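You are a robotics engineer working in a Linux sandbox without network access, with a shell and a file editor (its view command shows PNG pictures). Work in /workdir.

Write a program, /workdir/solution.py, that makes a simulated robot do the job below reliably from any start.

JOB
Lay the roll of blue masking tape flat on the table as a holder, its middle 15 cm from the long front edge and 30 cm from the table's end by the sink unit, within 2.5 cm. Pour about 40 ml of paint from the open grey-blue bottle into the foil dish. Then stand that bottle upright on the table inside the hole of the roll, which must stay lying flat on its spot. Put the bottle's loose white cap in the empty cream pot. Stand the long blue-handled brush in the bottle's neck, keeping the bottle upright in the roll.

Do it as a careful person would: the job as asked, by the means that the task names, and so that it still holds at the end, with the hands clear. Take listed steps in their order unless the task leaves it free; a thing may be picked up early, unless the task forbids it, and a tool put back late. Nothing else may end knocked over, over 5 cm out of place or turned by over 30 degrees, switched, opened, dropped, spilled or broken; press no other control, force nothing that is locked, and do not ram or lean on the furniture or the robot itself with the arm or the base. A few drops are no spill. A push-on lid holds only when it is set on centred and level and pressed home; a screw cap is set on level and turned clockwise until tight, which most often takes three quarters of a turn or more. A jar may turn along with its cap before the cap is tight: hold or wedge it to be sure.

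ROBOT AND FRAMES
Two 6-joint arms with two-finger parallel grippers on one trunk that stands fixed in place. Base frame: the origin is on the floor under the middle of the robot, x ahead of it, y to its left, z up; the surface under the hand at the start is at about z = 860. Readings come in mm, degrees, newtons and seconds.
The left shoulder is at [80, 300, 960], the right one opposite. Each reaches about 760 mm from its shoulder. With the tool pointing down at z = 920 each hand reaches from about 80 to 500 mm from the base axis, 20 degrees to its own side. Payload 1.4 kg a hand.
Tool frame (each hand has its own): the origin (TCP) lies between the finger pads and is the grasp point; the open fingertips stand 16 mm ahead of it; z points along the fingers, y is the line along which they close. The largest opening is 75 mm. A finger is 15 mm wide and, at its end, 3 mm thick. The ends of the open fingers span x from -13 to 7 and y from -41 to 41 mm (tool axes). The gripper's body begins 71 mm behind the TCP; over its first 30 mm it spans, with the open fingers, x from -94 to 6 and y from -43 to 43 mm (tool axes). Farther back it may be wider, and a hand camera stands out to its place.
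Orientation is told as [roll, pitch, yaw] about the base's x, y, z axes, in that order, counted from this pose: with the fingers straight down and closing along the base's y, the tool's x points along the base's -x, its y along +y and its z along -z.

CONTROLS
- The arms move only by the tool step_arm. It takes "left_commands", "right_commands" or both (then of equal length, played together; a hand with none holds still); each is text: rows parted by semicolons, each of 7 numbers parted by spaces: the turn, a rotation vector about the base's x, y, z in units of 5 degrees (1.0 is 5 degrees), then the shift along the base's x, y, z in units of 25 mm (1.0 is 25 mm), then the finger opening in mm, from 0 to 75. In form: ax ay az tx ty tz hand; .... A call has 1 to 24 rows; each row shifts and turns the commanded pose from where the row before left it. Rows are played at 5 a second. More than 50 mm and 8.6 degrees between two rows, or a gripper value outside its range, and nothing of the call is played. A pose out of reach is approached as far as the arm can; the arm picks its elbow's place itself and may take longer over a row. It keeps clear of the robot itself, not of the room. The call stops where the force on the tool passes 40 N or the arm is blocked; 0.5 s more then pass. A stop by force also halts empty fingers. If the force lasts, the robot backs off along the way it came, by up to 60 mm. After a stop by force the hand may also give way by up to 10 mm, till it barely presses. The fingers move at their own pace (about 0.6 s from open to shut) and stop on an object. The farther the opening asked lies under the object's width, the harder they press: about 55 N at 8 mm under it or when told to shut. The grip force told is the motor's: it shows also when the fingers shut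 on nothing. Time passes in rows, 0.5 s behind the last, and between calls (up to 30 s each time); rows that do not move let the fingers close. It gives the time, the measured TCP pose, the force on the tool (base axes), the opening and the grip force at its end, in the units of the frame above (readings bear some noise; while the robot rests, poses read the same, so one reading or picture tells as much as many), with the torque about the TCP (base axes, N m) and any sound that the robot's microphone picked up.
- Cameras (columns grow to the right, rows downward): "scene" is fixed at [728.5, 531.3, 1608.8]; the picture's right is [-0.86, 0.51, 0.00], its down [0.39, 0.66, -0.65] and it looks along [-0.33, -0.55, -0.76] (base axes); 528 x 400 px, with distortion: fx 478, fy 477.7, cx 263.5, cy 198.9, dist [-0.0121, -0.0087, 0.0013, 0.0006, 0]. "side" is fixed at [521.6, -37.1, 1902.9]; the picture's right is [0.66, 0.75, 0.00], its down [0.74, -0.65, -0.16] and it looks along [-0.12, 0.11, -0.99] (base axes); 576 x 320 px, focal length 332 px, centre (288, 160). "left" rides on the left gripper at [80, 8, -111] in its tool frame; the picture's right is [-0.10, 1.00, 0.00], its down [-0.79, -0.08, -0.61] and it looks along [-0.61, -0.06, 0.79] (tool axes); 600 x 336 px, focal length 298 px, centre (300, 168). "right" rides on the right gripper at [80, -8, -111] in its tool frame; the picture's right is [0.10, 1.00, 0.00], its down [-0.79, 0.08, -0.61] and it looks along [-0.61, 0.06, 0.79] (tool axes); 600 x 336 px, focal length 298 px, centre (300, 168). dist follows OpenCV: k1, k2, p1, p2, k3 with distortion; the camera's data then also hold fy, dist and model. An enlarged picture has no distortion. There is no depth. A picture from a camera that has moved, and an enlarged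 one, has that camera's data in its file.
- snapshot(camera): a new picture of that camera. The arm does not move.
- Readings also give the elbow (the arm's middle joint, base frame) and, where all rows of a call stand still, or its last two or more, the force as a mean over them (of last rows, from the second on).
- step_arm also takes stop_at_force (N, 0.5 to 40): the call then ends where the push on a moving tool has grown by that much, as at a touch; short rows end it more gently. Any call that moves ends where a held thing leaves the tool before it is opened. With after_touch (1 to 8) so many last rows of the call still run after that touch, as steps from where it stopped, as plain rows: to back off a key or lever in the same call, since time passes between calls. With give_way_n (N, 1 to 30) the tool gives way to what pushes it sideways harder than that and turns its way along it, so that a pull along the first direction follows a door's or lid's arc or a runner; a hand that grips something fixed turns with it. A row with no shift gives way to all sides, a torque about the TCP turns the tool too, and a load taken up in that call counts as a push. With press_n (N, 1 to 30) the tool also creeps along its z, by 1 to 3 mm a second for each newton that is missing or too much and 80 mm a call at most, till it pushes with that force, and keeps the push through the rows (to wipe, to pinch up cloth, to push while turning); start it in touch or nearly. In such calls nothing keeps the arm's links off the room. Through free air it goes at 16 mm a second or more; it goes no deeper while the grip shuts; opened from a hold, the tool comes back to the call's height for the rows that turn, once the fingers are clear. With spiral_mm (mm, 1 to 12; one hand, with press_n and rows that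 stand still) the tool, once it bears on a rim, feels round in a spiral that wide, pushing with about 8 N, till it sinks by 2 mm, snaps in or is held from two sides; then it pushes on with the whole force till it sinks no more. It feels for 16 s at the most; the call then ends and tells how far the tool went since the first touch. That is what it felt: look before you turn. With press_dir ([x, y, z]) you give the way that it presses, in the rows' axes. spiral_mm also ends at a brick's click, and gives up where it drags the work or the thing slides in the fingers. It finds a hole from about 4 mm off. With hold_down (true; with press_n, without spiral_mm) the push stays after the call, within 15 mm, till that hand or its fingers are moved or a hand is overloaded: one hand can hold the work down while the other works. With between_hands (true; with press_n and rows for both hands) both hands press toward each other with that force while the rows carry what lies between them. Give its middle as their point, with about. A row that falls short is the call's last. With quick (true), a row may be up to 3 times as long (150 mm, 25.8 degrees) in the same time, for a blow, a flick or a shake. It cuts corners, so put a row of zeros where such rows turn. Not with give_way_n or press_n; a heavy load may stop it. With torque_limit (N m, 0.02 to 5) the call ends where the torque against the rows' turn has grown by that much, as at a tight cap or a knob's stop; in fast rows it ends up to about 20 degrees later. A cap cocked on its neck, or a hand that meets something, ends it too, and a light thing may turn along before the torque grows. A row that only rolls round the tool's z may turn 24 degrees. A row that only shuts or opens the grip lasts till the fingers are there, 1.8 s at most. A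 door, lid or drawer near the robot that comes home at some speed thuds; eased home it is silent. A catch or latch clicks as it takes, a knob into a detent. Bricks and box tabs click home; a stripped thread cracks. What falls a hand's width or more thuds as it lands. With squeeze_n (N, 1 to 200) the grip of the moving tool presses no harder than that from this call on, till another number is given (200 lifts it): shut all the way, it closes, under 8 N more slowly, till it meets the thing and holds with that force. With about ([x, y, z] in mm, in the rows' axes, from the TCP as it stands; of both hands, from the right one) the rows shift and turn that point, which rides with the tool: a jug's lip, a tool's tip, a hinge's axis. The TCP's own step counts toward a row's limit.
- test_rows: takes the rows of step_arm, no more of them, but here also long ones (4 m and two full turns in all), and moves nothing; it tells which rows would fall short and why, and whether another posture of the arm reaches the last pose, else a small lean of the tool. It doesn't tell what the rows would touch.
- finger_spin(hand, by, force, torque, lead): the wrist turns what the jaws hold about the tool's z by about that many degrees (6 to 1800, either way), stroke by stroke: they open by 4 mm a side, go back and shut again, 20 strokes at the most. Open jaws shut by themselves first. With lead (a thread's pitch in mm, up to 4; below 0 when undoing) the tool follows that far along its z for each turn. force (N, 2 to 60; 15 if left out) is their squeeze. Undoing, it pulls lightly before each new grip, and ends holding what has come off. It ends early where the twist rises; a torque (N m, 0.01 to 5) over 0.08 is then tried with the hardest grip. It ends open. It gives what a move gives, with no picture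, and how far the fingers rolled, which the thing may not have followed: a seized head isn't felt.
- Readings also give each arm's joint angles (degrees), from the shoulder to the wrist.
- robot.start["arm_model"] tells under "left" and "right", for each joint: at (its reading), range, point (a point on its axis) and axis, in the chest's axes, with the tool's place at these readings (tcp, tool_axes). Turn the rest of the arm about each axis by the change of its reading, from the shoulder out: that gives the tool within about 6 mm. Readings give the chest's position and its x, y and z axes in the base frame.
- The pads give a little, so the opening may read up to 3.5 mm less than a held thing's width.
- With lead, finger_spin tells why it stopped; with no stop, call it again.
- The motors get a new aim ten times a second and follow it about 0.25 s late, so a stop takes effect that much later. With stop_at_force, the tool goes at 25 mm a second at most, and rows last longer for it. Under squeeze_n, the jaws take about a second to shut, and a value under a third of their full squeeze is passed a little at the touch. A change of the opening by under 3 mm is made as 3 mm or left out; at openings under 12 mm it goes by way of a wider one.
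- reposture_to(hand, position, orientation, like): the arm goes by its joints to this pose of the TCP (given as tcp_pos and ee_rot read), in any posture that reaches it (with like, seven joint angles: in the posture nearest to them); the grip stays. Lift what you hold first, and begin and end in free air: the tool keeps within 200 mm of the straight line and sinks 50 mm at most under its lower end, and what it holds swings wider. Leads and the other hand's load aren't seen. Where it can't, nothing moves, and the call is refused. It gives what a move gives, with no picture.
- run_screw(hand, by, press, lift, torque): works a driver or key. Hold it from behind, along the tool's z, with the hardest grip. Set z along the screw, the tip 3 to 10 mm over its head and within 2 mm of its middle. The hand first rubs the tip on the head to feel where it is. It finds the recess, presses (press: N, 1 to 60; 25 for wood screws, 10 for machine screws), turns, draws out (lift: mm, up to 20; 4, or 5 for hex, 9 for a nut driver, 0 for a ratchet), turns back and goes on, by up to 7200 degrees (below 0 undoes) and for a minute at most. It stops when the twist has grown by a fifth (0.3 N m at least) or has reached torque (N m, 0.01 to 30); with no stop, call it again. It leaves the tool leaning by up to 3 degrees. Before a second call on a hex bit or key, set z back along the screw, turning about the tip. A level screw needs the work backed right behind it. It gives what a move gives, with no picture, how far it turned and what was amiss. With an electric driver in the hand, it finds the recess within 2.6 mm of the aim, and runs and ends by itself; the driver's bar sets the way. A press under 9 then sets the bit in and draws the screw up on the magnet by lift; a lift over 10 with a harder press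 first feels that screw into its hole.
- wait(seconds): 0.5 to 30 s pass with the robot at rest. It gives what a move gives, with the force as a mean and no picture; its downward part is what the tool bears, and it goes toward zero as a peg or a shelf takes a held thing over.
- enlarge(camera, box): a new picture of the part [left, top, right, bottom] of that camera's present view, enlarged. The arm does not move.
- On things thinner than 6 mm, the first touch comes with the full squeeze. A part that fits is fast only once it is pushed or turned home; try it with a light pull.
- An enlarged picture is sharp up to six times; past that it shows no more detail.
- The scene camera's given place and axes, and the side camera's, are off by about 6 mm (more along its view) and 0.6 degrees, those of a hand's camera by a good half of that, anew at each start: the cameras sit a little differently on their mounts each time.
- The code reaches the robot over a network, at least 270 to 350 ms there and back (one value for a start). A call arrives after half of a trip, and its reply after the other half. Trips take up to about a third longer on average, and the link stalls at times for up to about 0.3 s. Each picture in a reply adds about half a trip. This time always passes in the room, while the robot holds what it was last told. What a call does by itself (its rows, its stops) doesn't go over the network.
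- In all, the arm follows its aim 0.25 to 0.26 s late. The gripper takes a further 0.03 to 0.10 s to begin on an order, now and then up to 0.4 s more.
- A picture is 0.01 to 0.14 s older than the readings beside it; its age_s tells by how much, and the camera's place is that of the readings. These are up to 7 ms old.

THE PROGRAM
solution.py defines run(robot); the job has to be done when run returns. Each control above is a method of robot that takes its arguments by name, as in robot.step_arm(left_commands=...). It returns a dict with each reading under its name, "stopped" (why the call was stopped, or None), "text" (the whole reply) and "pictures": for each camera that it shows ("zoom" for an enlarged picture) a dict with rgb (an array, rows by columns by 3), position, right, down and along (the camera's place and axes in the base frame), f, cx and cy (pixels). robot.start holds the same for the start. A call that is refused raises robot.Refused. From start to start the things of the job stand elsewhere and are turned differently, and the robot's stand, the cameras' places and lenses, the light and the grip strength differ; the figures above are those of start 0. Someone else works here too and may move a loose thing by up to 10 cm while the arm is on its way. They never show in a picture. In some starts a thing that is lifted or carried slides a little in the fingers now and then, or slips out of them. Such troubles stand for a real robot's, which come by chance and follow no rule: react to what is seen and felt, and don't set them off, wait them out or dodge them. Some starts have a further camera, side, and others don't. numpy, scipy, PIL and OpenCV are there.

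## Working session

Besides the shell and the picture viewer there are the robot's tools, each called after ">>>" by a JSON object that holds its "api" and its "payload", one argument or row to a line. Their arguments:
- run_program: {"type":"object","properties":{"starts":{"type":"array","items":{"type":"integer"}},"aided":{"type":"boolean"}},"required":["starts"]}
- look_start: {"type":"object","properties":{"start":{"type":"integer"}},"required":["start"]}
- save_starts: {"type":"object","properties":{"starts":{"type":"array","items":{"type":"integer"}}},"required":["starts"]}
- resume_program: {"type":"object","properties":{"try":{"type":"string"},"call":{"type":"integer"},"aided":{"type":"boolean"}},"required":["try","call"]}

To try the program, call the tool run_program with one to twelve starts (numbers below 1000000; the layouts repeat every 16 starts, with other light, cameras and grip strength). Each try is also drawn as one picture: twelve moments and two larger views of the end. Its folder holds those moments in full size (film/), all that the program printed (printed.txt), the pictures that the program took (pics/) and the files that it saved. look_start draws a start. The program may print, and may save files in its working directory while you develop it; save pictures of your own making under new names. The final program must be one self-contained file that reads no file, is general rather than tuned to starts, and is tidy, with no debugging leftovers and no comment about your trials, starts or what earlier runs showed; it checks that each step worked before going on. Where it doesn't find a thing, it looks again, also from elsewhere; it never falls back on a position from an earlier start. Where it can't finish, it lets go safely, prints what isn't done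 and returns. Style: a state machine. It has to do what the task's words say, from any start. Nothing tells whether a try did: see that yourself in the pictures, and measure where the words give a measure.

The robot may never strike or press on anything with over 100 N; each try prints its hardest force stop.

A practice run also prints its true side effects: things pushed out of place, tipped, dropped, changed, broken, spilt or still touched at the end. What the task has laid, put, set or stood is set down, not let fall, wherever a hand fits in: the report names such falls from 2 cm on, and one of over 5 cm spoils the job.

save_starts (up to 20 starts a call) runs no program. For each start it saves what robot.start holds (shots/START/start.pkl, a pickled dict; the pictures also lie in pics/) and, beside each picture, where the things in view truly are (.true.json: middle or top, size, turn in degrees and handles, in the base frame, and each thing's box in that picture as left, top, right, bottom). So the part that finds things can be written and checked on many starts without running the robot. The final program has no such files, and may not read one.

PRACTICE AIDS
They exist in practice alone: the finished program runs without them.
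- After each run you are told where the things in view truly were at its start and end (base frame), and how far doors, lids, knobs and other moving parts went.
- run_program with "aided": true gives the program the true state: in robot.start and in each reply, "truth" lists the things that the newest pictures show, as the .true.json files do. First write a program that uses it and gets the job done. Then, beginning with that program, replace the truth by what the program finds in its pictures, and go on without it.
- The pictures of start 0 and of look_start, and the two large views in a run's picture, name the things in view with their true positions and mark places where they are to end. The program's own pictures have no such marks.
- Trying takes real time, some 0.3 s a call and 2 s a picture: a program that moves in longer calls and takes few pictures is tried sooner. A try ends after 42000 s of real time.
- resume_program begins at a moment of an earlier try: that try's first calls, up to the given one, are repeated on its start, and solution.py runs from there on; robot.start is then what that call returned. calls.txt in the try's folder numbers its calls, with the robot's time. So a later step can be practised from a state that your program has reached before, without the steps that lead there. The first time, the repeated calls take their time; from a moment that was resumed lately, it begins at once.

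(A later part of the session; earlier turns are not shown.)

```bash
cd /workdir/dev; cat parts/55_arm.py
```

```text
# ----------------------------------------------------------------------------------------------------
# Moving an arm
# ----------------------------------------------------------------------------------------------------

OFFSET_SIGMA = np.array([1.0, 1.0, 1.1, 1.5, 1.6, 2.8])
PLAY_SIGMA = np.array([0.2, 0.2, 0.2, 0.25, 0.25, 0.3])
STIFFNESS = np.array([80.0, 80.0, 80.0, 10.0, 10.0, 10.0])     # N m a radian
FRICTION = np.array([0.3, 0.5, 0.65, 0.45, 0.2, 0.35])         # degrees that a joint trails its command
MOUNT_SIGMA = [0.35, 0.35, 0.35, 2.0, 2.0, 3.8]
SHAKE = np.outer([1.6, 1.6, -1.3, -1.3, 1, 1, -0.75, -0.75, 0.5, 0.5, -0.25, 0], FRICTION * [1, 1, -1, 1, 1, 1])


class Setback(Exception):
    """A step did not go as planned; it may be tried again."""


@dataclass
class Hold:
    thing: Thing
    grip: np.ndarray      # the tool's pose in the thing's frame


def read_pose(reply, side):
    rotation = Rotation.from_euler("xyz", reply[f"{side}_ee_rot"], degrees=True).as_matrix()
    return pose(rotation, np.array(reply[f"{side}_tcp_pos"])) @ TOOL_DOWN


class Arm:
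    def __init__(self, robot, side, belief):
        self.robot, self.side, self.belief = robot, side, belief
        self.chain = Chain([60, 300 if side == "left" else -300, 960])
        self.note(robot.start)
        self.command, self.opening = self.chain.tool(self.q), self.gap
        self.aim = self.sent = self.play_at = self.q
        self.lead = np.zeros(6)
        self.load, self.mass = None, 0.0
        self.way_out = []     # the poses that lead out of a tight place, the nearest last
        belief.reset(f"{side} offsets", OFFSET_SIGMA)
        belief.reset(f"{side} play", PLAY_SIGMA)
        self.camera = Body(belief, f"{side} camera")
        mount = inverse(read_pose(robot.start, side)) @ camera_pose(robot.start["pictures"][side])
        self.camera.attach(self, mount, MOUNT_SIGMA)
        self.lens = View(robot.start["pictures"][side], self, SHUT)

    def note(self, reply):
        self.q = self.chain.joints(read_pose(reply, self.side))
        self.gap = reply[f"{self.side}_finger_gap"]

    @property
    def grip_pose(self):
        return inverse(self.load.local())

    @property
    def held(self):
        return self.load and Hold(self.load, self.grip_pose)

    @property
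    def holds(self):
        return self.load is not None and self.gap > 1.5

    def true_joints(self, q=None):
        return (self.q if q is None else q) + self.belief[f"{self.side} offsets"] + self.belief[f"{self.side} play"]

    def pose(self, q=None):
        return self.chain.tool(self.true_joints(q))

    def errors(self, frame, q=None):
        _, points, axes = self.chain.forward(self.true_joints(q))
        columns = twists_in(frame, axes, points)
        return {f"{self.side} offsets": columns, f"{self.side} play": columns}

    def view(self, around=None):
        """A new picture of the hand's camera, enlarged around some points if these are given."""
        if around is None:
            picture = self.robot.snapshot(camera=self.side)["pictures"][self.side]
        else:
            pixels, size = self.lens.project(place(inverse(self.camera.pose()), around)), self.lens.size
            half = size / 2 * np.clip(((np.ptp(pixels, axis=0) + 30) / size).max(), 1 / 6, 1)
            middle = np.clip((pixels.min(0) + pixels.max(0)) / 2, half, size - half)
            box = [int(round(value)) for value in (*middle - half, *middle + half)]
            picture = self.robot.enlarge(camera=self.side, box=box)["pictures"]["zoom"]
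        view = View(picture, self)
        self.q = view.q
        return view

    def fade_play(self, q):
        """What is known of the joints' play holds only near the posture that it was seen in."""
        self.belief.fade(f"{self.side} play", PLAY_SIGMA, np.exp(-np.abs(q - self.play_at).max() / 20))
        self.play_at = q

    def balls(self, q, gap=None, held=None):
        """Balls (x, y, z, radius, may touch) around the arm and a `held` thing, for stacks of true joint angles."""
        tool, joints, _ = self.chain.forward(q)
        hand = hand_balls(self.gap if gap is None else gap, origin(self.camera.offset))
        if held:
            load = held.thing.shape.balls()
            hand = np.vstack([hand, np.c_[place(inverse(held.grip), load[:, :3]), load[:, 3], np.ones(len(load))]])
        shares = np.linspace(0, 1, 6)[:, None]
        forearm = joints[..., 2:3, :] * (1 - shares) + joints[..., 3:4, :] * shares
        centres = np.concatenate([place(tool, hand[:, :3]), forearm, joints[..., 4:5, :]], -2)
        rest = np.vstack([hand[:, 3:], np.tile([45.0, 0], (7, 1))])
        return np.concatenate([centres, np.broadcast_to(rest, centres.shape[:-1] + (2,))], -1)

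    def bulk(self, postures=None, load=True):
        """Fewer balls (x, y, z, radius) around the arm: as it stands, or in each of some true postures."""
        balls = self.balls(self.true_joints() if postures is None else postures, held=load and self.held).reshape(-1, 5)
        thin = balls[:, 3] < 1
        return np.vstack([balls[thin, :4][::3] + [0, 0, 0, 7], balls[~thin, :4]])

    def sag(self, q):
        """Degrees by which each joint gives way to a kilogram at the middle of the load."""
        tool, points, axes = self.chain.forward(q)
        middle = place(tool @ self.load.local(), self.load.shape.height / 2 * Z[None]) if self.load else points
        return np.degrees(-9.81e-3 * np.cross(axes, middle - points)[..., 2] / STIFFNESS)

    def take_up(self):
        """Takes it that the arm is commanded to where it stands."""
        self.aim, self.lead = self.q, np.zeros(6)
        self.sent = self.q - self.mass * self.sag(self.true_joints())
        self.command = self.chain.tool(self.sent)

    def play(self, rows, gap=None, **options):
        """Plays rows of turns and shifts.  Tells whether all of them were in reach."""
        self.opening = self.opening if gap is None else gap
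        text = ";".join(" ".join(f"{value:.4f}" for value in (*row[:3] / 5, *row[3:] / 25, self.opening)) for row in rows)
        try:
            reply = self.robot.step_arm(**{f"{self.side}_commands": text}, **options)
        except self.robot.Refused as refusal:
            self.take_up()
            raise Setback(refusal) from refusal
        self.note(reply)
        if reply["stopped"]:
            self.mass *= "left the tool" not in reply["stopped"]
            self.take_up()
            raise Setback(reply["stopped"])
        return "out of reach" not in reply["text"]

    def grip(self, gap, **options):
        self.play(np.zeros((4, 6)), gap, **options)

    def send(self, commands, gap=None):
        """Plays one row for each of some commanded joint postures."""
        poses = np.concatenate([self.command[None], self.chain.tool(commands)])
        turns = untwist(poses[1:] @ inverse(poses[:-1]))[:, :3]
        if self.play(np.c_[turns, np.diff(origin(poses), axis=0)], gap):
            self.sent, self.command = commands[-1], poses[-1]
        else:
            self.take_up()
            if length(origin(self.command - poses[-1])) > 15:
                raise Setback(f"the {self.side} arm has fallen short")

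    def drive(self, path, gap=None, mass=None):
        """Follows true joint angles row by row, leading the soft joints by their friction and their sag."""
        aims = path - self.true_joints(np.zeros(6))
        masses = np.linspace(self.mass, self.mass if mass is None else mass, len(aims) + 1)[1:]
        leads = []
        for step in np.diff(np.vstack([self.aim, aims]), axis=0):
            self.lead = np.clip(self.lead + 6 * step, -FRICTION, FRICTION)
            leads.append(self.lead)
        self.send(aims + leads - masses[:, None] * self.sag(path), gap)
        self.aim, self.mass = aims[-1], masses[-1]

    def bear(self, mass):
        """Takes up a weight, or hands it over to the table, without moving."""
        self.drive(np.tile(self.true_joints(self.aim), (3 + int(30 * abs(mass - self.mass)), 1)), mass=mass)

    def move(self, path, speed=30.0, gap=None):
        """Goes along a polyline of true joint angles, easing in and out; `speed` is in mm a row."""
        if self.chain.margin(path[-1]) < -1:
            raise Setback(f"the {self.side} arm does not reach")
        path = np.vstack([self.true_joints(self.aim), path])
        fine = np.vstack([np.linspace(a, b, 8, endpoint=False) for a, b in itertools.pairwise(path)] + [path[-1]])
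        tools = self.chain.tool(fine)
        steps = untwist(inverse(tools[:-1]) @ tools[1:])
        rows = np.r_[0, np.cumsum(np.maximum(length(steps[:, 3:]), 6 * length(steps[:, :3])) / speed + 1e-9)]
        calls = int(rows[-1] // 16) + 1
        shares = np.linspace(0, 1, int(1.25 * rows[-1] / calls) + 3)[1:]
        shares = np.r_[shares - 0.22 * np.sin(2 * np.pi * shares) / (2 * np.pi), 1]
        for call in range(calls):
            along = (call + shares) * rows[-1] / calls
            self.drive(np.stack([np.interp(along, rows, joint) for joint in fine.T], -1), gap)

    def line(self, goal, speed=12.0, gap=None):
        """Takes the tool straight to a true pose."""
        self.move(self.chain.joints(blend(self.pose(self.aim), goal, np.linspace(0, 1, 9)[1:])), speed, gap)

    def back_out(self):
        while self.way_out:
            self.line(self.way_out.pop())

    def miss(self):
        """How far the fingertips, and the far end of the load, are from where they should be."""
        points = place(self.load.local(), self.load.shape.height * Z[None]) if self.load else -40 * Z[None]
        points = np.vstack([points, FINGERTIP * Z])
        return length(place(self.chain.tool(self.aim), points) - place(self.chain.tool(self.q), points)).max()

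    def correct(self, gain):
        """Lays a share of a miss to the commanded pose, so that the next row makes up for it."""
        off = self.q - self.aim
        self.command = self.chain.tool(self.sent + gain * off / max(1, self.miss() / 20, length(off) / 4))

    def settle(self, tolerance=2.0):
        """Shakes the friction out of the joints, and corrects the command until the readings are right."""
        for _ in range(4):
            self.lead = np.zeros(6)
            self.send(self.aim + SHAKE - self.mass * self.sag(self.true_joints(self.aim)))
            if self.miss() < tolerance:
                break
            self.correct(0.8)

    def creep(self, goal):
        """Takes the tool straight to a pose, and makes up on the last bit for what it has missed till then."""
        start = self.pose(self.aim)
        self.line(blend(goal, start, [min(5 / (length(origin(goal) - origin(start)) + 0.1), 0.5)])[0], 8)
        self.correct(0.8 * (self.miss() < 8))
        self.line(goal, 2)
```

```bash
cd /workdir/dev; cat parts/75_worker.py
```

```text
# ----------------------------------------------------------------------------------------------------
# Skills: looking, picking up and setting down.  A use is a function of an arm and a grip that gives Options.
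# ----------------------------------------------------------------------------------------------------

# Postures of the left arm (the right one's are mirrored): azimuth and distance from its root, height, tilt, roll.
PARKED = (0, 240, 1070, 15, 0)
SURVEY_POSTURES = [(-35, 300, 1070, 18, 0), (-40, 490, 1090, 33, -70), (0, 480, 1090, 28, 80), (5, 280, 1070, 16, 0)]
WIDER_POSTURES = [(-60, 420, 1080, 25, -30), (-18, 430, 1060, 25, 0), (8, 440, 1040, 25, -50), (30, 400, 1090, 25, 40)]

LIFT_OFF = np.array([-30.0, 0.0, 110.0])
TOUCH = 3.0              # a hand is sent this far past a touch, which its soft joints take up
AWKWARD = -32.0          # a thing whose best grip scores under this is first moved to a handier place


def posture(arm, azimuth, distance, height, tilt, roll):
    mirror = np.sign(arm.chain.root[1])
    position = arm.chain.root * [1, 1, 0] + distance * heading(mirror * azimuth) + height * Z
    return tool_pose(position, mirror * azimuth, tilt, mirror * roll)


class Worker:
    def __init__(self, robot):
        belief = Belief()
        self.arms = [Arm(robot, side, belief) for side in ("left", "right")]
        self.scene = Scene(belief, self.arms)
        self.planner = Planner(self.scene)
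        self.taken_with = self.missed = None
        for arm in self.arms:
            self.scene.check_mount(View(robot.start["pictures"][arm.side], arm))
            arm.way_out = [shift(LIFT_OFF) @ arm.pose()]

    @property
    def free_arms(self):
        return [arm for arm in self.arms if not arm.load]

    def travel(self, arm, goal, gap=None):
        arm.back_out()
        arm.move(self.planner.route(arm, goal, gap), 18.0 if arm.load else 33.0, gap)

    def park(self, *arms):
        for arm in arms:
            goal = posture(arm, *PARKED)
            if length(origin(arm.pose()) - origin(goal)) > 30:
                self.travel(arm, goal)

    # Looking

    def glance(self):
        """Parks the free hands and looks over the table from there.  Gives the things seen."""
        self.park(*self.free_arms)
        return set().union(*(self.scene.review(arm.view()) for arm in self.free_arms))

    def survey(self, sought):
        """Looks over the table from many places for some things, and for the table's corner if that isn't known."""
        self.park(*self.free_arms)
        views = []
        for postures in (SURVEY_POSTURES, WIDER_POSTURES):
            for arm in self.free_arms:
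                for angles in postures:
                    self.travel(arm, posture(arm, *angles), SHUT)
                    views.append(arm.view())
                self.park(arm)
            placed = self.scene.survey(views, sought)
            sought = [thing for thing in sought if thing not in placed]
            if self.scene.others() and not self.scene.corner.known:
                self.scene.find_corner(views)
            if self.scene.corner.known and not sought:
                return
        raise Setback(f"the {(sought + [self.scene.corner])[0].name} is not to be found")

    def go_to_see(self, arm, points, things, distance=300.0, rise=50.0, shunned=(), beside=()):
        """Takes a free hand to where its camera shows some points.  Gives its line of sight."""
        plan = self.planner.vantage(arm, points, things, distance, rise, shunned, beside)
        if not plan:
            raise Setback(f"the {arm.side} hand finds no place to look from")
        self.travel(arm, plan.way[0], SHUT)
        return plan.way[0][:3, :3] @ SIGHT

    def find(self, thing):
        """Makes sure where a resting thing is: from near where it was, from elsewhere, then from all over."""
        arm, sights = min(self.free_arms, key=lambda arm: length(thing.middle - arm.chain.root)), []
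        self.park(*(other for other in self.free_arms if other is not arm))
        for distance in (300.0, 360.0):
            sights.append(self.go_to_see(arm, thing.outline(), [thing], distance, shunned=sights))
            if thing in self.scene.review(arm.view(), thing):
                return
        self.survey([thing])

    def expect(self, view, thing):
        """Checks that a view shows a resting thing about where it was."""
        before = thing.outline()
        if thing not in self.scene.review(view, thing):
            self.missed = thing
            raise Setback(f"the {thing.name} is not seen where it was")
        if cdist(before, thing.outline()).min(1).max() > 20 + thing.shape.radius / 4:
            raise Setback(f"the {thing.name} has been moved")

    def sees_load(self, arm, view):
        """Finds in a view how a thing sits in a hand by now.  Tells whether it was seen."""
        if not arm.holds:
            raise Setback(f"the {arm.load.name} has slipped out of the fingers")
        return self.scene.follow_load(view, arm.load)

    def watch_load(self, arm, also=(), rise=30.0, shunned=(), beside=()):
        """Has the other hand see how a load sits, with some things in view too.  Gives its line of sight."""
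        watcher, things, sights = self.planner.other(arm), [arm.load, *also], list(shunned)
        points = np.vstack([thing.outline() for thing in things])
        for _ in range(3):
            sights.append(self.go_to_see(watcher, points, things, rise=rise, shunned=sights, beside=beside))
            for thing in also:
                self.expect(watcher.view(thing.outline()), thing)
            if self.sees_load(arm, watcher.view(arm.load.outline())):
                return sights[-1]
        raise Setback(f"the {arm.load.name} is not seen in the fingers")

    def sits_well(self, arm):
        """Looks whether a load still sits in the fingers much as it was taken."""
        if HANDLINGS[arm.load.name].watched:
            self.watch_load(arm)
        else:
            self.sees_load(arm, arm.view())
        slide = untwist(inverse(self.taken_with) @ arm.grip_pose)
        return length(slide[:3]) < 12 and length(slide[3:]) < 14 and HANDLINGS[arm.load.name].fills(arm.gap)

    # Choosing grips and places

    def worth(self, arm, held, uses):
        return sum(self.planner.choose(arm, use(arm, held.grip), held).score for use in uses)

    def grips_for(self, thing):
        handling = HANDLINGS[thing.name]
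        return [(arm, grip, merit) for arm in self.arms for grip, merit in zip(handling.grips, handling.merits)]

    def best_grip(self, thing, *uses):
        """A plan whose way is (arm, grip): the best one for picking a thing up and for some uses."""
        best = NO_PLAN
        for arm, grip, merit in self.grips_for(thing):
            score = merit + self.planner.choose(arm, to_pick(self.scene, thing, grip)).score
            if np.isfinite(score):
                best = best_of([best, Plan(score + self.worth(arm, Hold(thing, grip), uses), way=(arm, grip))])
        return best

    def spare_places(self, thing):
        """Resting poses on the free strip of the table that leave the roll's spot free, and their merits."""
        corner = self.scene.corner.pose()
        spots = place(corner, vector(*grid(np.arange(50, 220, 25), np.arange(-900, -80, 35)), 0))
        yaws = np.arange(0, 360, 15.0) if thing.shape.lying else np.zeros(1)
        poses = self.scene.top.pose() @ thing.resting_pose(spots[:, None], yaws).reshape(-1, 4, 4)
        balls = thing.shape.balls()
        points = place(poses, balls[:, :3])
        on_table = (points - origin(corner)) @ corner[:3, :3]
        rooms = [on_table[..., 0], BACK_OF_TABLE[0][0] - on_table[..., 0], length((on_table - TAPE_SPOT)[..., :2]) - 70]
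        rooms += [other.distance(points) - 10 for other in self.scene.others(thing)]
        free = np.min(np.min(rooms, 0) - balls[:, 3], 1) > 20
        return poses[free], -0.02 * length(points[free].mean(1) - thing.middle)

    def handy_places(self, thing, uses):
        """The spare places from which a thing can best be picked up for some uses, and their merits."""
        poses, merits = self.spare_places(thing)
        ease = np.full(len(poses), -np.inf)
        for arm, grip, merit in self.grips_for(thing):
            score = merit + self.worth(arm, Hold(thing, grip), uses)
            if np.isfinite(score):
                hopes = self.planner.hopes(arm, to_pick(self.scene, thing, grip, poses))[1]
                ease = np.maximum(ease, score + hopes.reshape(len(poses), -1).max(1))
        best = np.argsort(-merits - ease)[:80]
        return poses[best], (merits + ease)[best], ease.max()

    def plan_for(self, arm, use):
        plan = self.planner.choose(arm, use(arm, arm.grip_pose), arm.held)
        if not plan:
            raise Setback(f"the {arm.side} arm cannot take the {arm.load.name} there")
        return plan

    # Picking up

    def fetch(self, thing, *uses):
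        """Gives an arm that holds a thing in a grip that suits some uses."""
        for arm in self.arms:
            if arm.load is thing and self.sits_well(arm):
                self.park(self.planner.other(arm))
                if np.isfinite(self.worth(arm, arm.held, uses)):
                    return arm
            if arm.load:
                self.put_aside(arm)
        if thing not in self.glance():
            self.find(thing)
            self.park(*self.arms)
        chosen = self.best_grip(thing, *uses)
        if chosen.score < AWKWARD and self.make_handy(thing, uses, chosen.score):
            chosen = self.best_grip(thing, *uses)
        if not chosen:
            raise Setback(f"there is no good grip on the {thing.name}")
        return self.pick(thing, *chosen.way)

    def make_handy(self, thing, uses, present_score):
        """Moves a thing to where it can be gripped much better for some uses.  Tells whether it did."""
        poses, merits, ease = self.handy_places(thing, uses)

        def there(_, grip):
            return to_set_down(self.scene, thing, poses, grip, merits)

        chosen = ease > present_score + 12 and self.best_grip(thing, there)
        if chosen:
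            self.carry_and_set_down(self.pick(thing, *chosen.way), there)
            self.park(*self.arms)
        return bool(chosen)

    def pick(self, thing, arm, grip):
        """Picks a thing up, looking at it twice on the way in, and lifts it a little.  Gives the arm."""
        handling = HANDLINGS[thing.name]
        plan = self.planner.choose(arm, to_pick(self.scene, thing, grip))

        def station(index):
            return to_pick(self.scene, thing, grip).ways[plan.index, index]

        self.travel(arm, station(0), handling.opening)
        self.expect(arm.view(), thing)
        arm.way_out = [station(0)]
        arm.line(station(1))
        arm.settle()
        self.expect(arm.view(), thing)
        goal = station(2)
        arm.creep(shift(-TOUCH * thing.shape.lying * Z) @ goal)
        arm.grip(SHUT, squeeze_n=handling.squeeze)
        if not handling.fills(arm.gap):
            arm.grip(handling.opening)
            raise Setback(f"the fingers missed the {thing.name}")
        off_plan = twist(untwist(inverse(arm.pose()) @ goal) * [0, 1, 0, 1, 0, 1])
        thing.attach(arm, off_plan @ inverse(grip), IN_HAND_SIGMA)
        arm.load, arm.way_out, self.taken_with = thing, [], grip
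        arm.bear(handling.mass)
        arm.line(shift(30 * Z) @ goal, 8)
        arm.settle(3.0)
        if not self.sits_well(arm):
            raise Setback(f"the {thing.name} has slid in the fingers")
        self.park(self.planner.other(arm))
        return arm

    # Setting down

    def carry_and_set_down(self, arm, use, into=()):
        """Takes a load over its place, looks how it sits by now, sets it down and sees that it rests there."""
        thing, plan = arm.load, self.plan_for(arm, use)
        self.travel(arm, plan.way[0])
        arm.settle()
        if HANDLINGS[thing.name].watched:
            eye = self.planner.other(arm)
            self.watch_load(arm, into, beside=plan.way)
        else:
            eye, view = arm, arm.view()
            self.sees_load(arm, view)
            self.scene.follow(view, self.scene.corner)
        over, down, back = use(arm, arm.grip_pose).ways[plan.index]
        arm.line(over)
        arm.way_out = [over]
        self.lower(arm, down)
        if thing.outline()[:, 2].min() > self.scene.top.height + 10:
            arm.bear(HANDLINGS[thing.name].mass)
            raise Setback(f"the {thing.name} does not get down to the table")
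        self.let_go(arm, back=[back])
        if thing not in self.scene.review(eye.view(), thing):
            self.find(thing)

    @staticmethod
    def lower(arm, down):
        """Lowers a load to where it touches, and hands its weight over."""
        if origin(arm.pose())[2] > origin(down)[2] + 15:
            arm.line(shift(12 * Z) @ down, 6)
            arm.settle()
        arm.creep(shift(-TOUCH * Z) @ down)
        arm.bear(0.0)

    def let_go(self, arm, back=None, opening=None, sigma=4.0):
        """Opens the fingers and draws them back through some poses, or else a little along themselves."""
        thing, arm.load = arm.load, None
        self.scene.let_fall(thing, sigma)
        arm.way_out = [arm.pose() @ shift(-60 * Z)] if back is None else list(back)[::-1]
        arm.grip(opening or HANDLINGS[thing.name].opening)
        arm.back_out()

    def put_aside(self, arm):
        """Sets a load down out of the way: on a spare place, unless it is as good as down already."""
        thing = arm.load
        height = thing.outline()[:, 2].min() - self.scene.top.height
        poses, merits = self.spare_places(thing)
        nearest = np.argsort(-merits)[:200]

        def aside(_, grip):
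            return to_set_down(self.scene, thing, poses[nearest], grip, 5 * merits[nearest])

        self.park(self.planner.other(arm))
        if height > 18 and np.isfinite(self.worth(arm, arm.held, [aside])):
            self.carry_and_set_down(arm, aside)
        else:
            self.lower(arm, shift(-height * Z) @ arm.pose())
            self.let_go(arm, sigma=10.0)

    def recover(self):
        """Lets go of what has slipped, backs out of tight places and finds what was not where it was expected."""
        for arm in self.arms:
            if arm.load:
                arm.back_out()
                arm.grip(SHUT)
                if not arm.holds:
                    arm.bear(0.0)
                    self.let_go(arm, sigma=20.0)
            arm.back_out()
        missed, self.missed = self.missed, None
        if missed:
            self.find(missed)
```

```bash
cd /workdir/dev; cat parts/70_grips.py; cat harness.py
```

```text
# ----------------------------------------------------------------------------------------------------
# Ways to hold the things and to put them in their places.  A grip is the tool's pose in the thing's frame.
# ----------------------------------------------------------------------------------------------------

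POUR_ANGLES = np.array([0, 25, 45, 60, 70, 80, 90, 100.0])
LIP_HEIGHTS = np.array([195, 178, 150, 122, 102, 84, 75, 72.0])
CAP_RELEASE, BRUSH_RELEASE = 35.0, 50.0                      # the openings that these are let go with
BRUSH_DEPTHS = np.array([-35, -10, 25, 60, 100, 140.0])      # of the bristles' tip under the bottle's lip


@dataclass
class Handling:
    width: float             # between the fingers
    opening: float
    squeeze: float           # N
    mass: float              # kg
    grips: np.ndarray
    merits: np.ndarray
    watched: bool = False    # whether it takes the other hand's camera to see how the thing sits

    def fills(self, gap):
        return -4.5 < gap - self.width < 4


def tape_handling():
    """By its wall, one finger in the hole."""
    tilt, side = grid([0, 15, 25, 35, 45], [-1, 1])
    height = 4 + FINGERTIP * np.cos(np.radians(tilt)) + 4 * np.sin(np.radians(tilt))
    return Handling(18, 42, 25, 0.1, tool_pose(vector(0, 46 * side, height), 0, tilt), -0.15 * tilt)


def bottle_handling():
    """From the side, over its middle."""
    tilt, height = grid([62, 70, 78], [80, 90, 100])
    merits = -0.2 * np.abs(tilt - 72) - 0.2 * (height - 80)
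    return Handling(51, WIDE_OPEN, 30, 0.27, tool_pose(vector(0, 0, height), 0, tilt), merits, watched=True)


def cap_handling():
    """By the very fingertips, so that it can be lowered deep into the pot."""
    tilt = np.array([0.0, 15, 30, 45])
    return Handling(30, 56, 12, 0.0, tool_pose(11 * Z, 0, tilt) @ shift((4 - FINGERTIP) * Z), -0.1 * tilt)


def brush_handling():
    """Across the handle, with the bristles toward the camera's side or away from it."""
    along, pitch, roll = grid([57, 110], np.arange(-20, 51, 10), [0, 180])
    lying = shift(along[:, None] * Z) @ turn(Y, -90.0)
    grips = lying @ tool_pose(np.zeros(3), 180.0, pitch, roll) @ shift((3.5 - FINGERTIP) * Z)
    return Handling(6, 32, 20, 0.0, grips, -0.15 * np.abs(pitch))


HANDLINGS = {"tape": tape_handling(), "bottle": bottle_handling(), "cap": cap_handling(), "brush": brush_handling()}


def along_fingers(tools, distances):
    return tools[:, None] @ shift(np.asarray(distances, float)[:, None] * Z)


def raised(tools, heights):
    return shift(np.asarray(heights, float)[:, None] * Z) @ tools[:, None]


def at_rest(thing, poses, grip, merits=0.0):
    """The tool's poses, and their merits, for a thing that rests in any of some poses and is spun about its axis."""
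    spins = np.arange(-20, 21, 5.0) if thing.shape.lying else np.arange(0, 360, 10.0)
    tools = poses[:, None] @ turn(Z, spins) @ grip
    merits = np.broadcast_to(merits, len(poses))[:, None] - 0.6 * np.abs(spins) * thing.shape.lying
    return tools.reshape(-1, 4, 4), merits.ravel()


def to_pick(scene, thing, grip, poses=None):
    """Stations: well before the thing, just before it, at it, and lifted."""
    tools, merit = at_rest(thing, thing.pose()[None] if poses is None else poses, grip)
    ways = np.concatenate([along_fingers(tools, [-85, -30, 0]), raised(tools, [30])], 1)
    return Options(ways, merit, HANDLINGS[thing.name].opening, (thing, scene.top))


def to_set_down(scene, thing, poses, grip, merits=0.0, hover=30, into=None):
    """Stations: over the place, down on it, and drawn back."""
    tools, merit = at_rest(thing, poses, grip, merits)
    ways = np.concatenate([raised(tools, [hover, 0]), along_fingers(tools, [-75])], 1)
    return Options(ways, merit, HANDLINGS[thing.name].opening, (scene.top, into))


def tipped(scene, direction, spin, angles):
    """Poses of the bottle as it tips toward a direction, with its lip over the dish."""
    bottle, dish = scene.things["bottle"], scene.things["dish"]
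    lip = vector(np.interp(angles, [0, 45, 80], [0, 15, 8]), 0, np.interp(angles, POUR_ANGLES, LIP_HEIGHTS))
    to_lip = shift(np.array([bottle.shape.profile[-1][0], 0, bottle.shape.height]))
    facing = shift(origin(dish.pose())) @ turn(Z, direction)
    return facing[..., None, :, :] @ shift(lip) @ turn(Y, angles) @ inverse(to_lip) @ turn(Z, spin)[..., None, :, :]


def pour_ways(scene, arm, grip):
    """Directions to tip the bottle in that have the hand beside the line of the pour, their spins and their merits.

    The best has the mouth toward the other arm, whose camera watches the dish.
    """
    dish, watcher = scene.things["dish"].middle, arm.chain.root * [1, -1, 1]
    azimuth, side, skew = grid(np.arange(-60, 61, 10), [-1, 1], [-15, 0, 15])
    directions = bearing(dish - arm.chain.root) + azimuth + 90 * side
    merits = 10 * heading(directions) @ unit(watcher - dish) - 0.2 * np.abs(skew)
    return directions, skew - 90 * side - bearing(axis_of(grip, 2)), merits


def to_pour(scene, arm, grip):
    """Stations: the bottle at each of POUR_ANGLES."""
    directions, spins, merits = pour_ways(scene, arm, grip)
    return Options(tipped(scene, directions, spins, POUR_ANGLES) @ grip, merits, HANDLINGS["bottle"].width)


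def into_pot(scene, _, grip):
    """Stations: before the pot, over its rim, and as deep in it as the fingers fit."""
    cap, pot = scene.things["cap"], scene.things["pot"]
    azimuth, tilt, roll = grid(np.arange(-90, 91, 15), np.arange(0, 61, 7.5), np.arange(-90, 91, 30))
    turned = tool_pose(np.zeros(3), azimuth, tilt, roll)
    hand = hand_balls(CAP_RELEASE, np.zeros(3))
    rims = 15.3 * heading(np.arange(0, 360, 30)) + np.array([0, cap.shape.height])[:, None, None] * Z
    points = place(turned, np.vstack([hand[hand[:, 4] > 0, :3], place(inverse(grip), rims.reshape(-1, 3))]))
    lowest = points[..., 2].min(1)
    heights = points[..., 2] - lowest[:, None]
    cap_tilt = np.degrees(np.arccos(np.clip(axis_of(turned @ inverse(grip), 2)[:, 2], -1, 1)))
    ways, merits = [], []
    for level in np.arange(12, 48, 4.0):
        walls = np.interp(level + heights, [0, 60, 62, 68], [26, 31, 31, 100])
        centres = np.zeros((len(turned), 2))
        for step in 12 * 0.8 ** np.arange(20):
            offsets = points[..., :2] - centres[:, None]
            tightest = np.arange(len(turned)), np.argmin(walls - length(offsets), 1)
            centres += step * unit(offsets[tightest])
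        spare = np.min(walls - length(points[..., :2] - centres[:, None]), 1)
        tools = shift(origin(pot.pose()) + np.c_[-centres, level - lowest]) @ turned
        over = shift((pot.shape.height + 12 - level) * Z) @ tools
        ways.append(np.concatenate([along_fingers(over, [-45, 0]), tools[:, None]], 1))
        merits.append(np.where(spare > 1.5, 30 - level - 5 * np.maximum(4.5 - spare, 0) - 0.15 * cap_tilt, -np.inf))
    return Options(np.concatenate(ways), np.concatenate(merits), CAP_RELEASE, (pot,))


def into_bottle(scene, arm, grip):
    """Stations: the brush's tip at each of BRUSH_DEPTHS, and the hand drawn back."""
    brush, bottle = scene.things["brush"], scene.things["bottle"]
    neck = place(bottle.pose(), (bottle.shape.height - 4) * Z[None])[0]
    azimuth, first, last = grid(np.arange(-40, 41, 10), [-8, 0, 6, 12, 18], [-7, -3, 0, 5])
    leans = first[:, None] + (last - first)[:, None] * ramp(BRUSH_DEPTHS, 25, 120)
    facing = shift(neck) @ turn(Z, bearing(neck - arm.chain.root) + azimuth)
    poses = facing[:, None] @ turn(Y, 180 - leans) @ shift((BRUSH_DEPTHS[:, None] - 4 - brush.shape.height) * Z)
    tools = poses @ turn(Z, 180 - bearing(axis_of(grip, 2))) @ grip
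    ways = np.concatenate([tools, along_fingers(tools[:, -1], [-50])], 1)
    fits = grip[2, 3] < brush.shape.height - BRUSH_DEPTHS[-1] - 12
    merits = np.where(fits, -0.6 * np.abs(first) - 0.5 * np.abs(last), -np.inf)
    return Options(ways, merits, BRUSH_RELEASE, (bottle, scene.top, scene.things["tape"]))


# ---- development harness (not part of the final program) ----
import sys as _sys, pickle as _pickle, time as _time, traceback as _tb
_sys.path.insert(0,'/workdir/dev')
_NAMES={'tape':'masking tape','bottle':'paint bottle','dish':'foil dish','cap':'paint bottle cap','pot':'mixing pot','brush':'art brush'}
class _Proxy:
    def __init__(s,robot): s._r=robot; s.start=robot.start; s.Refused=robot.Refused; s.log=[]; s.truth={}; s.t=0; s.npic=0; s.see(robot.start)
    def see(s,r):
        s.t=r.get('t',s.t)
        for t in r.get('truth',[]) or []: s.truth[t['name']]=t
    def __getattr__(s,name):
        def call(**k):
            w=_time.time(); r=getattr(s._r,name)(**k); r['wall']=_time.time()-w; s.log.append((name,k,r)); s.see(r)
            if r.get('pictures'): s.npic+=1
            if r.get('stopped'): print('   STOPPED call',len(s.log),r['stopped'])
            for l in r.get('text','').split('\n'):
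                if 'sound' in l or 'hear' in l: print('   SOUND call',len(s.log),l)
            return r
        return call
_T0=_time.time(); _P=None; _CROPS=[]; _JOB=None
def _crop(fit,label,size=200):
    v=fit.view; u=v.project(place(fit.now,fit.template.points)); u=np.clip(u,-100,700); c=(u.min(0)+u.max(0))/2; h=np.ptp(u,axis=0).max()*.6+8; k=size/2/h
    M=np.array([[k,0,size/2-k*c[0]],[0,k,size/2-k*c[1]]]); im=cv2.warpAffine(np.ascontiguousarray(v.rgb[...,::-1]),M,(size,size),flags=cv2.INTER_LINEAR)
    for p,sh in zip(u,fit.edge_shown):
        if sh: cv2.circle(im,tuple(int(round(a)) for a in M@[*p,1]),1 if size>300 else 0,(0,255,0) if fit.good else (0,0,255),-1)
    cv2.putText(im,label,(2,12),0,.42,(0,255,255),1); return im
_follow=Scene.follow
def _logged_follow(self,view,body,*a,**k):
    fit=_follow(self,view,body,*a,**k)
    if fit.share>0.2 and _P is not None and not _QUIET[0]:
        m=fit.twist@np.linalg.solve(fit.spread,fit.twist); t=_P.truth.get(_NAMES.get(body.name))
        print(f"      fit p{_P.npic} {view.arm.side[0]} {body.name:7s} {'ok ' if fit.good else 'BAD'} q={fit.quality:.2f} c={fit.colour:.2f} o={fit.outline:.2f} sh={fit.share:.2f} m={m:.1f} d={fit.distance:.0f}",body.middle.round(1),('err',(body.middle-t['centre']).round(1)) if t else '')
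        if body.name not in('fingers','corner'): _CROPS.append(_crop(fit,f'p{_P.npic} {body.name} {fit.quality:.2f} m{m:.0f}'))
    return fit
Scene.follow=_logged_follow
_QUIET=[False]
def _trace(cls,name,show=lambda a,r:'',quiet=False):
    f=getattr(cls,name)
    def g(self,*a,**k):
        t0=_time.process_time(); q=_QUIET[0]; _QUIET[0]=q or quiet
        try: r=f(self,*a,**k)
        finally: _QUIET[0]=q
        if _P is not None: print(f'   [{len(_P.log)} t={_P.t:.0f} w={_time.time()-_T0:.0f}] {name} cpu={_time.process_time()-t0:.1f}',show((self,)+a,r))
        return r
    setattr(cls,name,g)
def _tool(T): return f'at {origin(T).round()} tilt {np.degrees(np.arccos(-T[2,2])):.0f} az {bearing(axis_of(T,2)):.0f}'
_trace(Scene,'survey',lambda a,r:{t.name:t.middle.round().tolist() for t in a[0].others()},True)
_trace(Scene,'find_corner',lambda a,r:origin(a[0].corner.pose()).round() if a[0].corner.known else None,True)
_trace(Scene,'discover',lambda a,r:(a[2].name,r))
_trace(Worker,'travel',lambda a,r:(a[1].side,_tool(a[2]),a[1].q.round().tolist()))
_trace(Worker,'best_grip',lambda a,r:(a[1].name,round(float(r.score),1),r.way and (r.way[0].side,_tool(r.way[1]))))
_trace(Worker,'plan_for',lambda a,r:(round(float(r.score),1),_tool(r.way[-1])))
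_trace(Arm,'settle',lambda a,r:round(float(a[0].miss()),1))
_trace(Arm,'creep',lambda a,r:(origin(a[0].chain.tool(a[0].q))-origin(a[0].chain.tool(a[0].aim))).round(1))
_trace(Arm,'grip',lambda a,r:(a[0].gap,_tool(a[0].pose())))
_trace(Worker,'make_handy',lambda a,r:r)
_trace(Worker,'handy_places',lambda a,r:(len(r[0]),round(float(r[2]),1)))
_trace(Worker,'sits_well',lambda a,r:(r,untwist(inverse(a[0].taken_with)@a[1].grip_pose).round(1)))
_trace(Scene,'shows_cap_in_pot',lambda a,r:r); _trace(Worker,'recover'); _trace(Worker,'put_aside'); _trace(Worker,'find',lambda a,r:a[1].name)
_paint=Scene.paint; _PCROPS=[]
def _logged_paint(self,view):
    r=_paint(self,view); b=self.things['bottle']; a=np.degrees(np.arccos(axis_of(b.pose(),2)[2]))
    print(f'      paint t={_P.t:.1f} angle={a:.1f} ml={r[0]:.1f} share={r[1]:.2f}')
    im=cv2.resize(np.ascontiguousarray(view.rgb[...,::-1]),(300,168),interpolation=cv2.INTER_AREA); cv2.putText(im,f'{a:.0f}deg {r[0]:.1f}ml {r[1]:.2f}',(2,12),0,.45,(0,255,255),1); _PCROPS.append(im)
    _PREC.append(dict(jpg=cv2.imencode('.png',view.rgb)[1],cam=view.pose(),f=view.focal,c=view.centre,dish=self.things['dish'].pose(),ang=a,ml=r[0],share=r[1],t=_P.t))
    return r
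Scene.paint=_logged_paint; _PREC=[]
for _n in ('survey','lay_tape','pour','stand_bottle','stow_cap','stand_brush','inspect'): _trace(Job,_n,lambda a,r:'=======================')
def _save():
    from mont import mont
    for _,_,r in _P.log:
        for p in (r.get('pictures') or {}).values(): p['jpg']=cv2.imencode('.png',p.pop('rgb'))[1]
    _pickle.dump({'start':_P.start,'log':_P.log},open('log.pkl','wb'))
    if _PCROPS:
        c=_PCROPS[:1]+_PCROPS[-19:]; c=c+[c[0]*0]*(-len(c)%5); cv2.imwrite('paint.jpg',np.vstack([np.hstack(c[j:j+5]) for j in range(0,len(c),5)])); _pickle.dump(_PREC,open('paint.pkl','wb'))
    for i in range(0,len(_CROPS),40):
        c=_CROPS[i:i+40]; c=c+[c[0]*0]*(-len(c)%8); cv2.imwrite(f'crops{i//40}.jpg',np.vstack([np.hstack(c[j:j+8]) for j in range(0,len(c),8)]))
def main(robot):
    global _JOB
    _JOB=Job(robot); _JOB.run()
def run(robot):
    global _P
    real=_sys.stdout; _sys.stdout=open('out.txt','w',buffering=1); np.set_printoptions(precision=2,suppress=True,linewidth=200,legacy='1.25' if np.__version__>'2' else False)
    _P=_Proxy(robot)
    try: main(_P)
    except Exception: _tb.print_exc(file=_sys.stdout); print(_tb.format_exc()[-400:],file=real)
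    finally: _save(); _sys.stdout.close(); _sys.stdout=real
    print(''.join(l[:110].rstrip()+'\n' for l in open('out.txt') if not l.startswith(' '))[-500:]+(f'ml={_JOB.dose.seen:.1f}/{_JOB.dose.amount:.1f}' if _JOB else ''))
```

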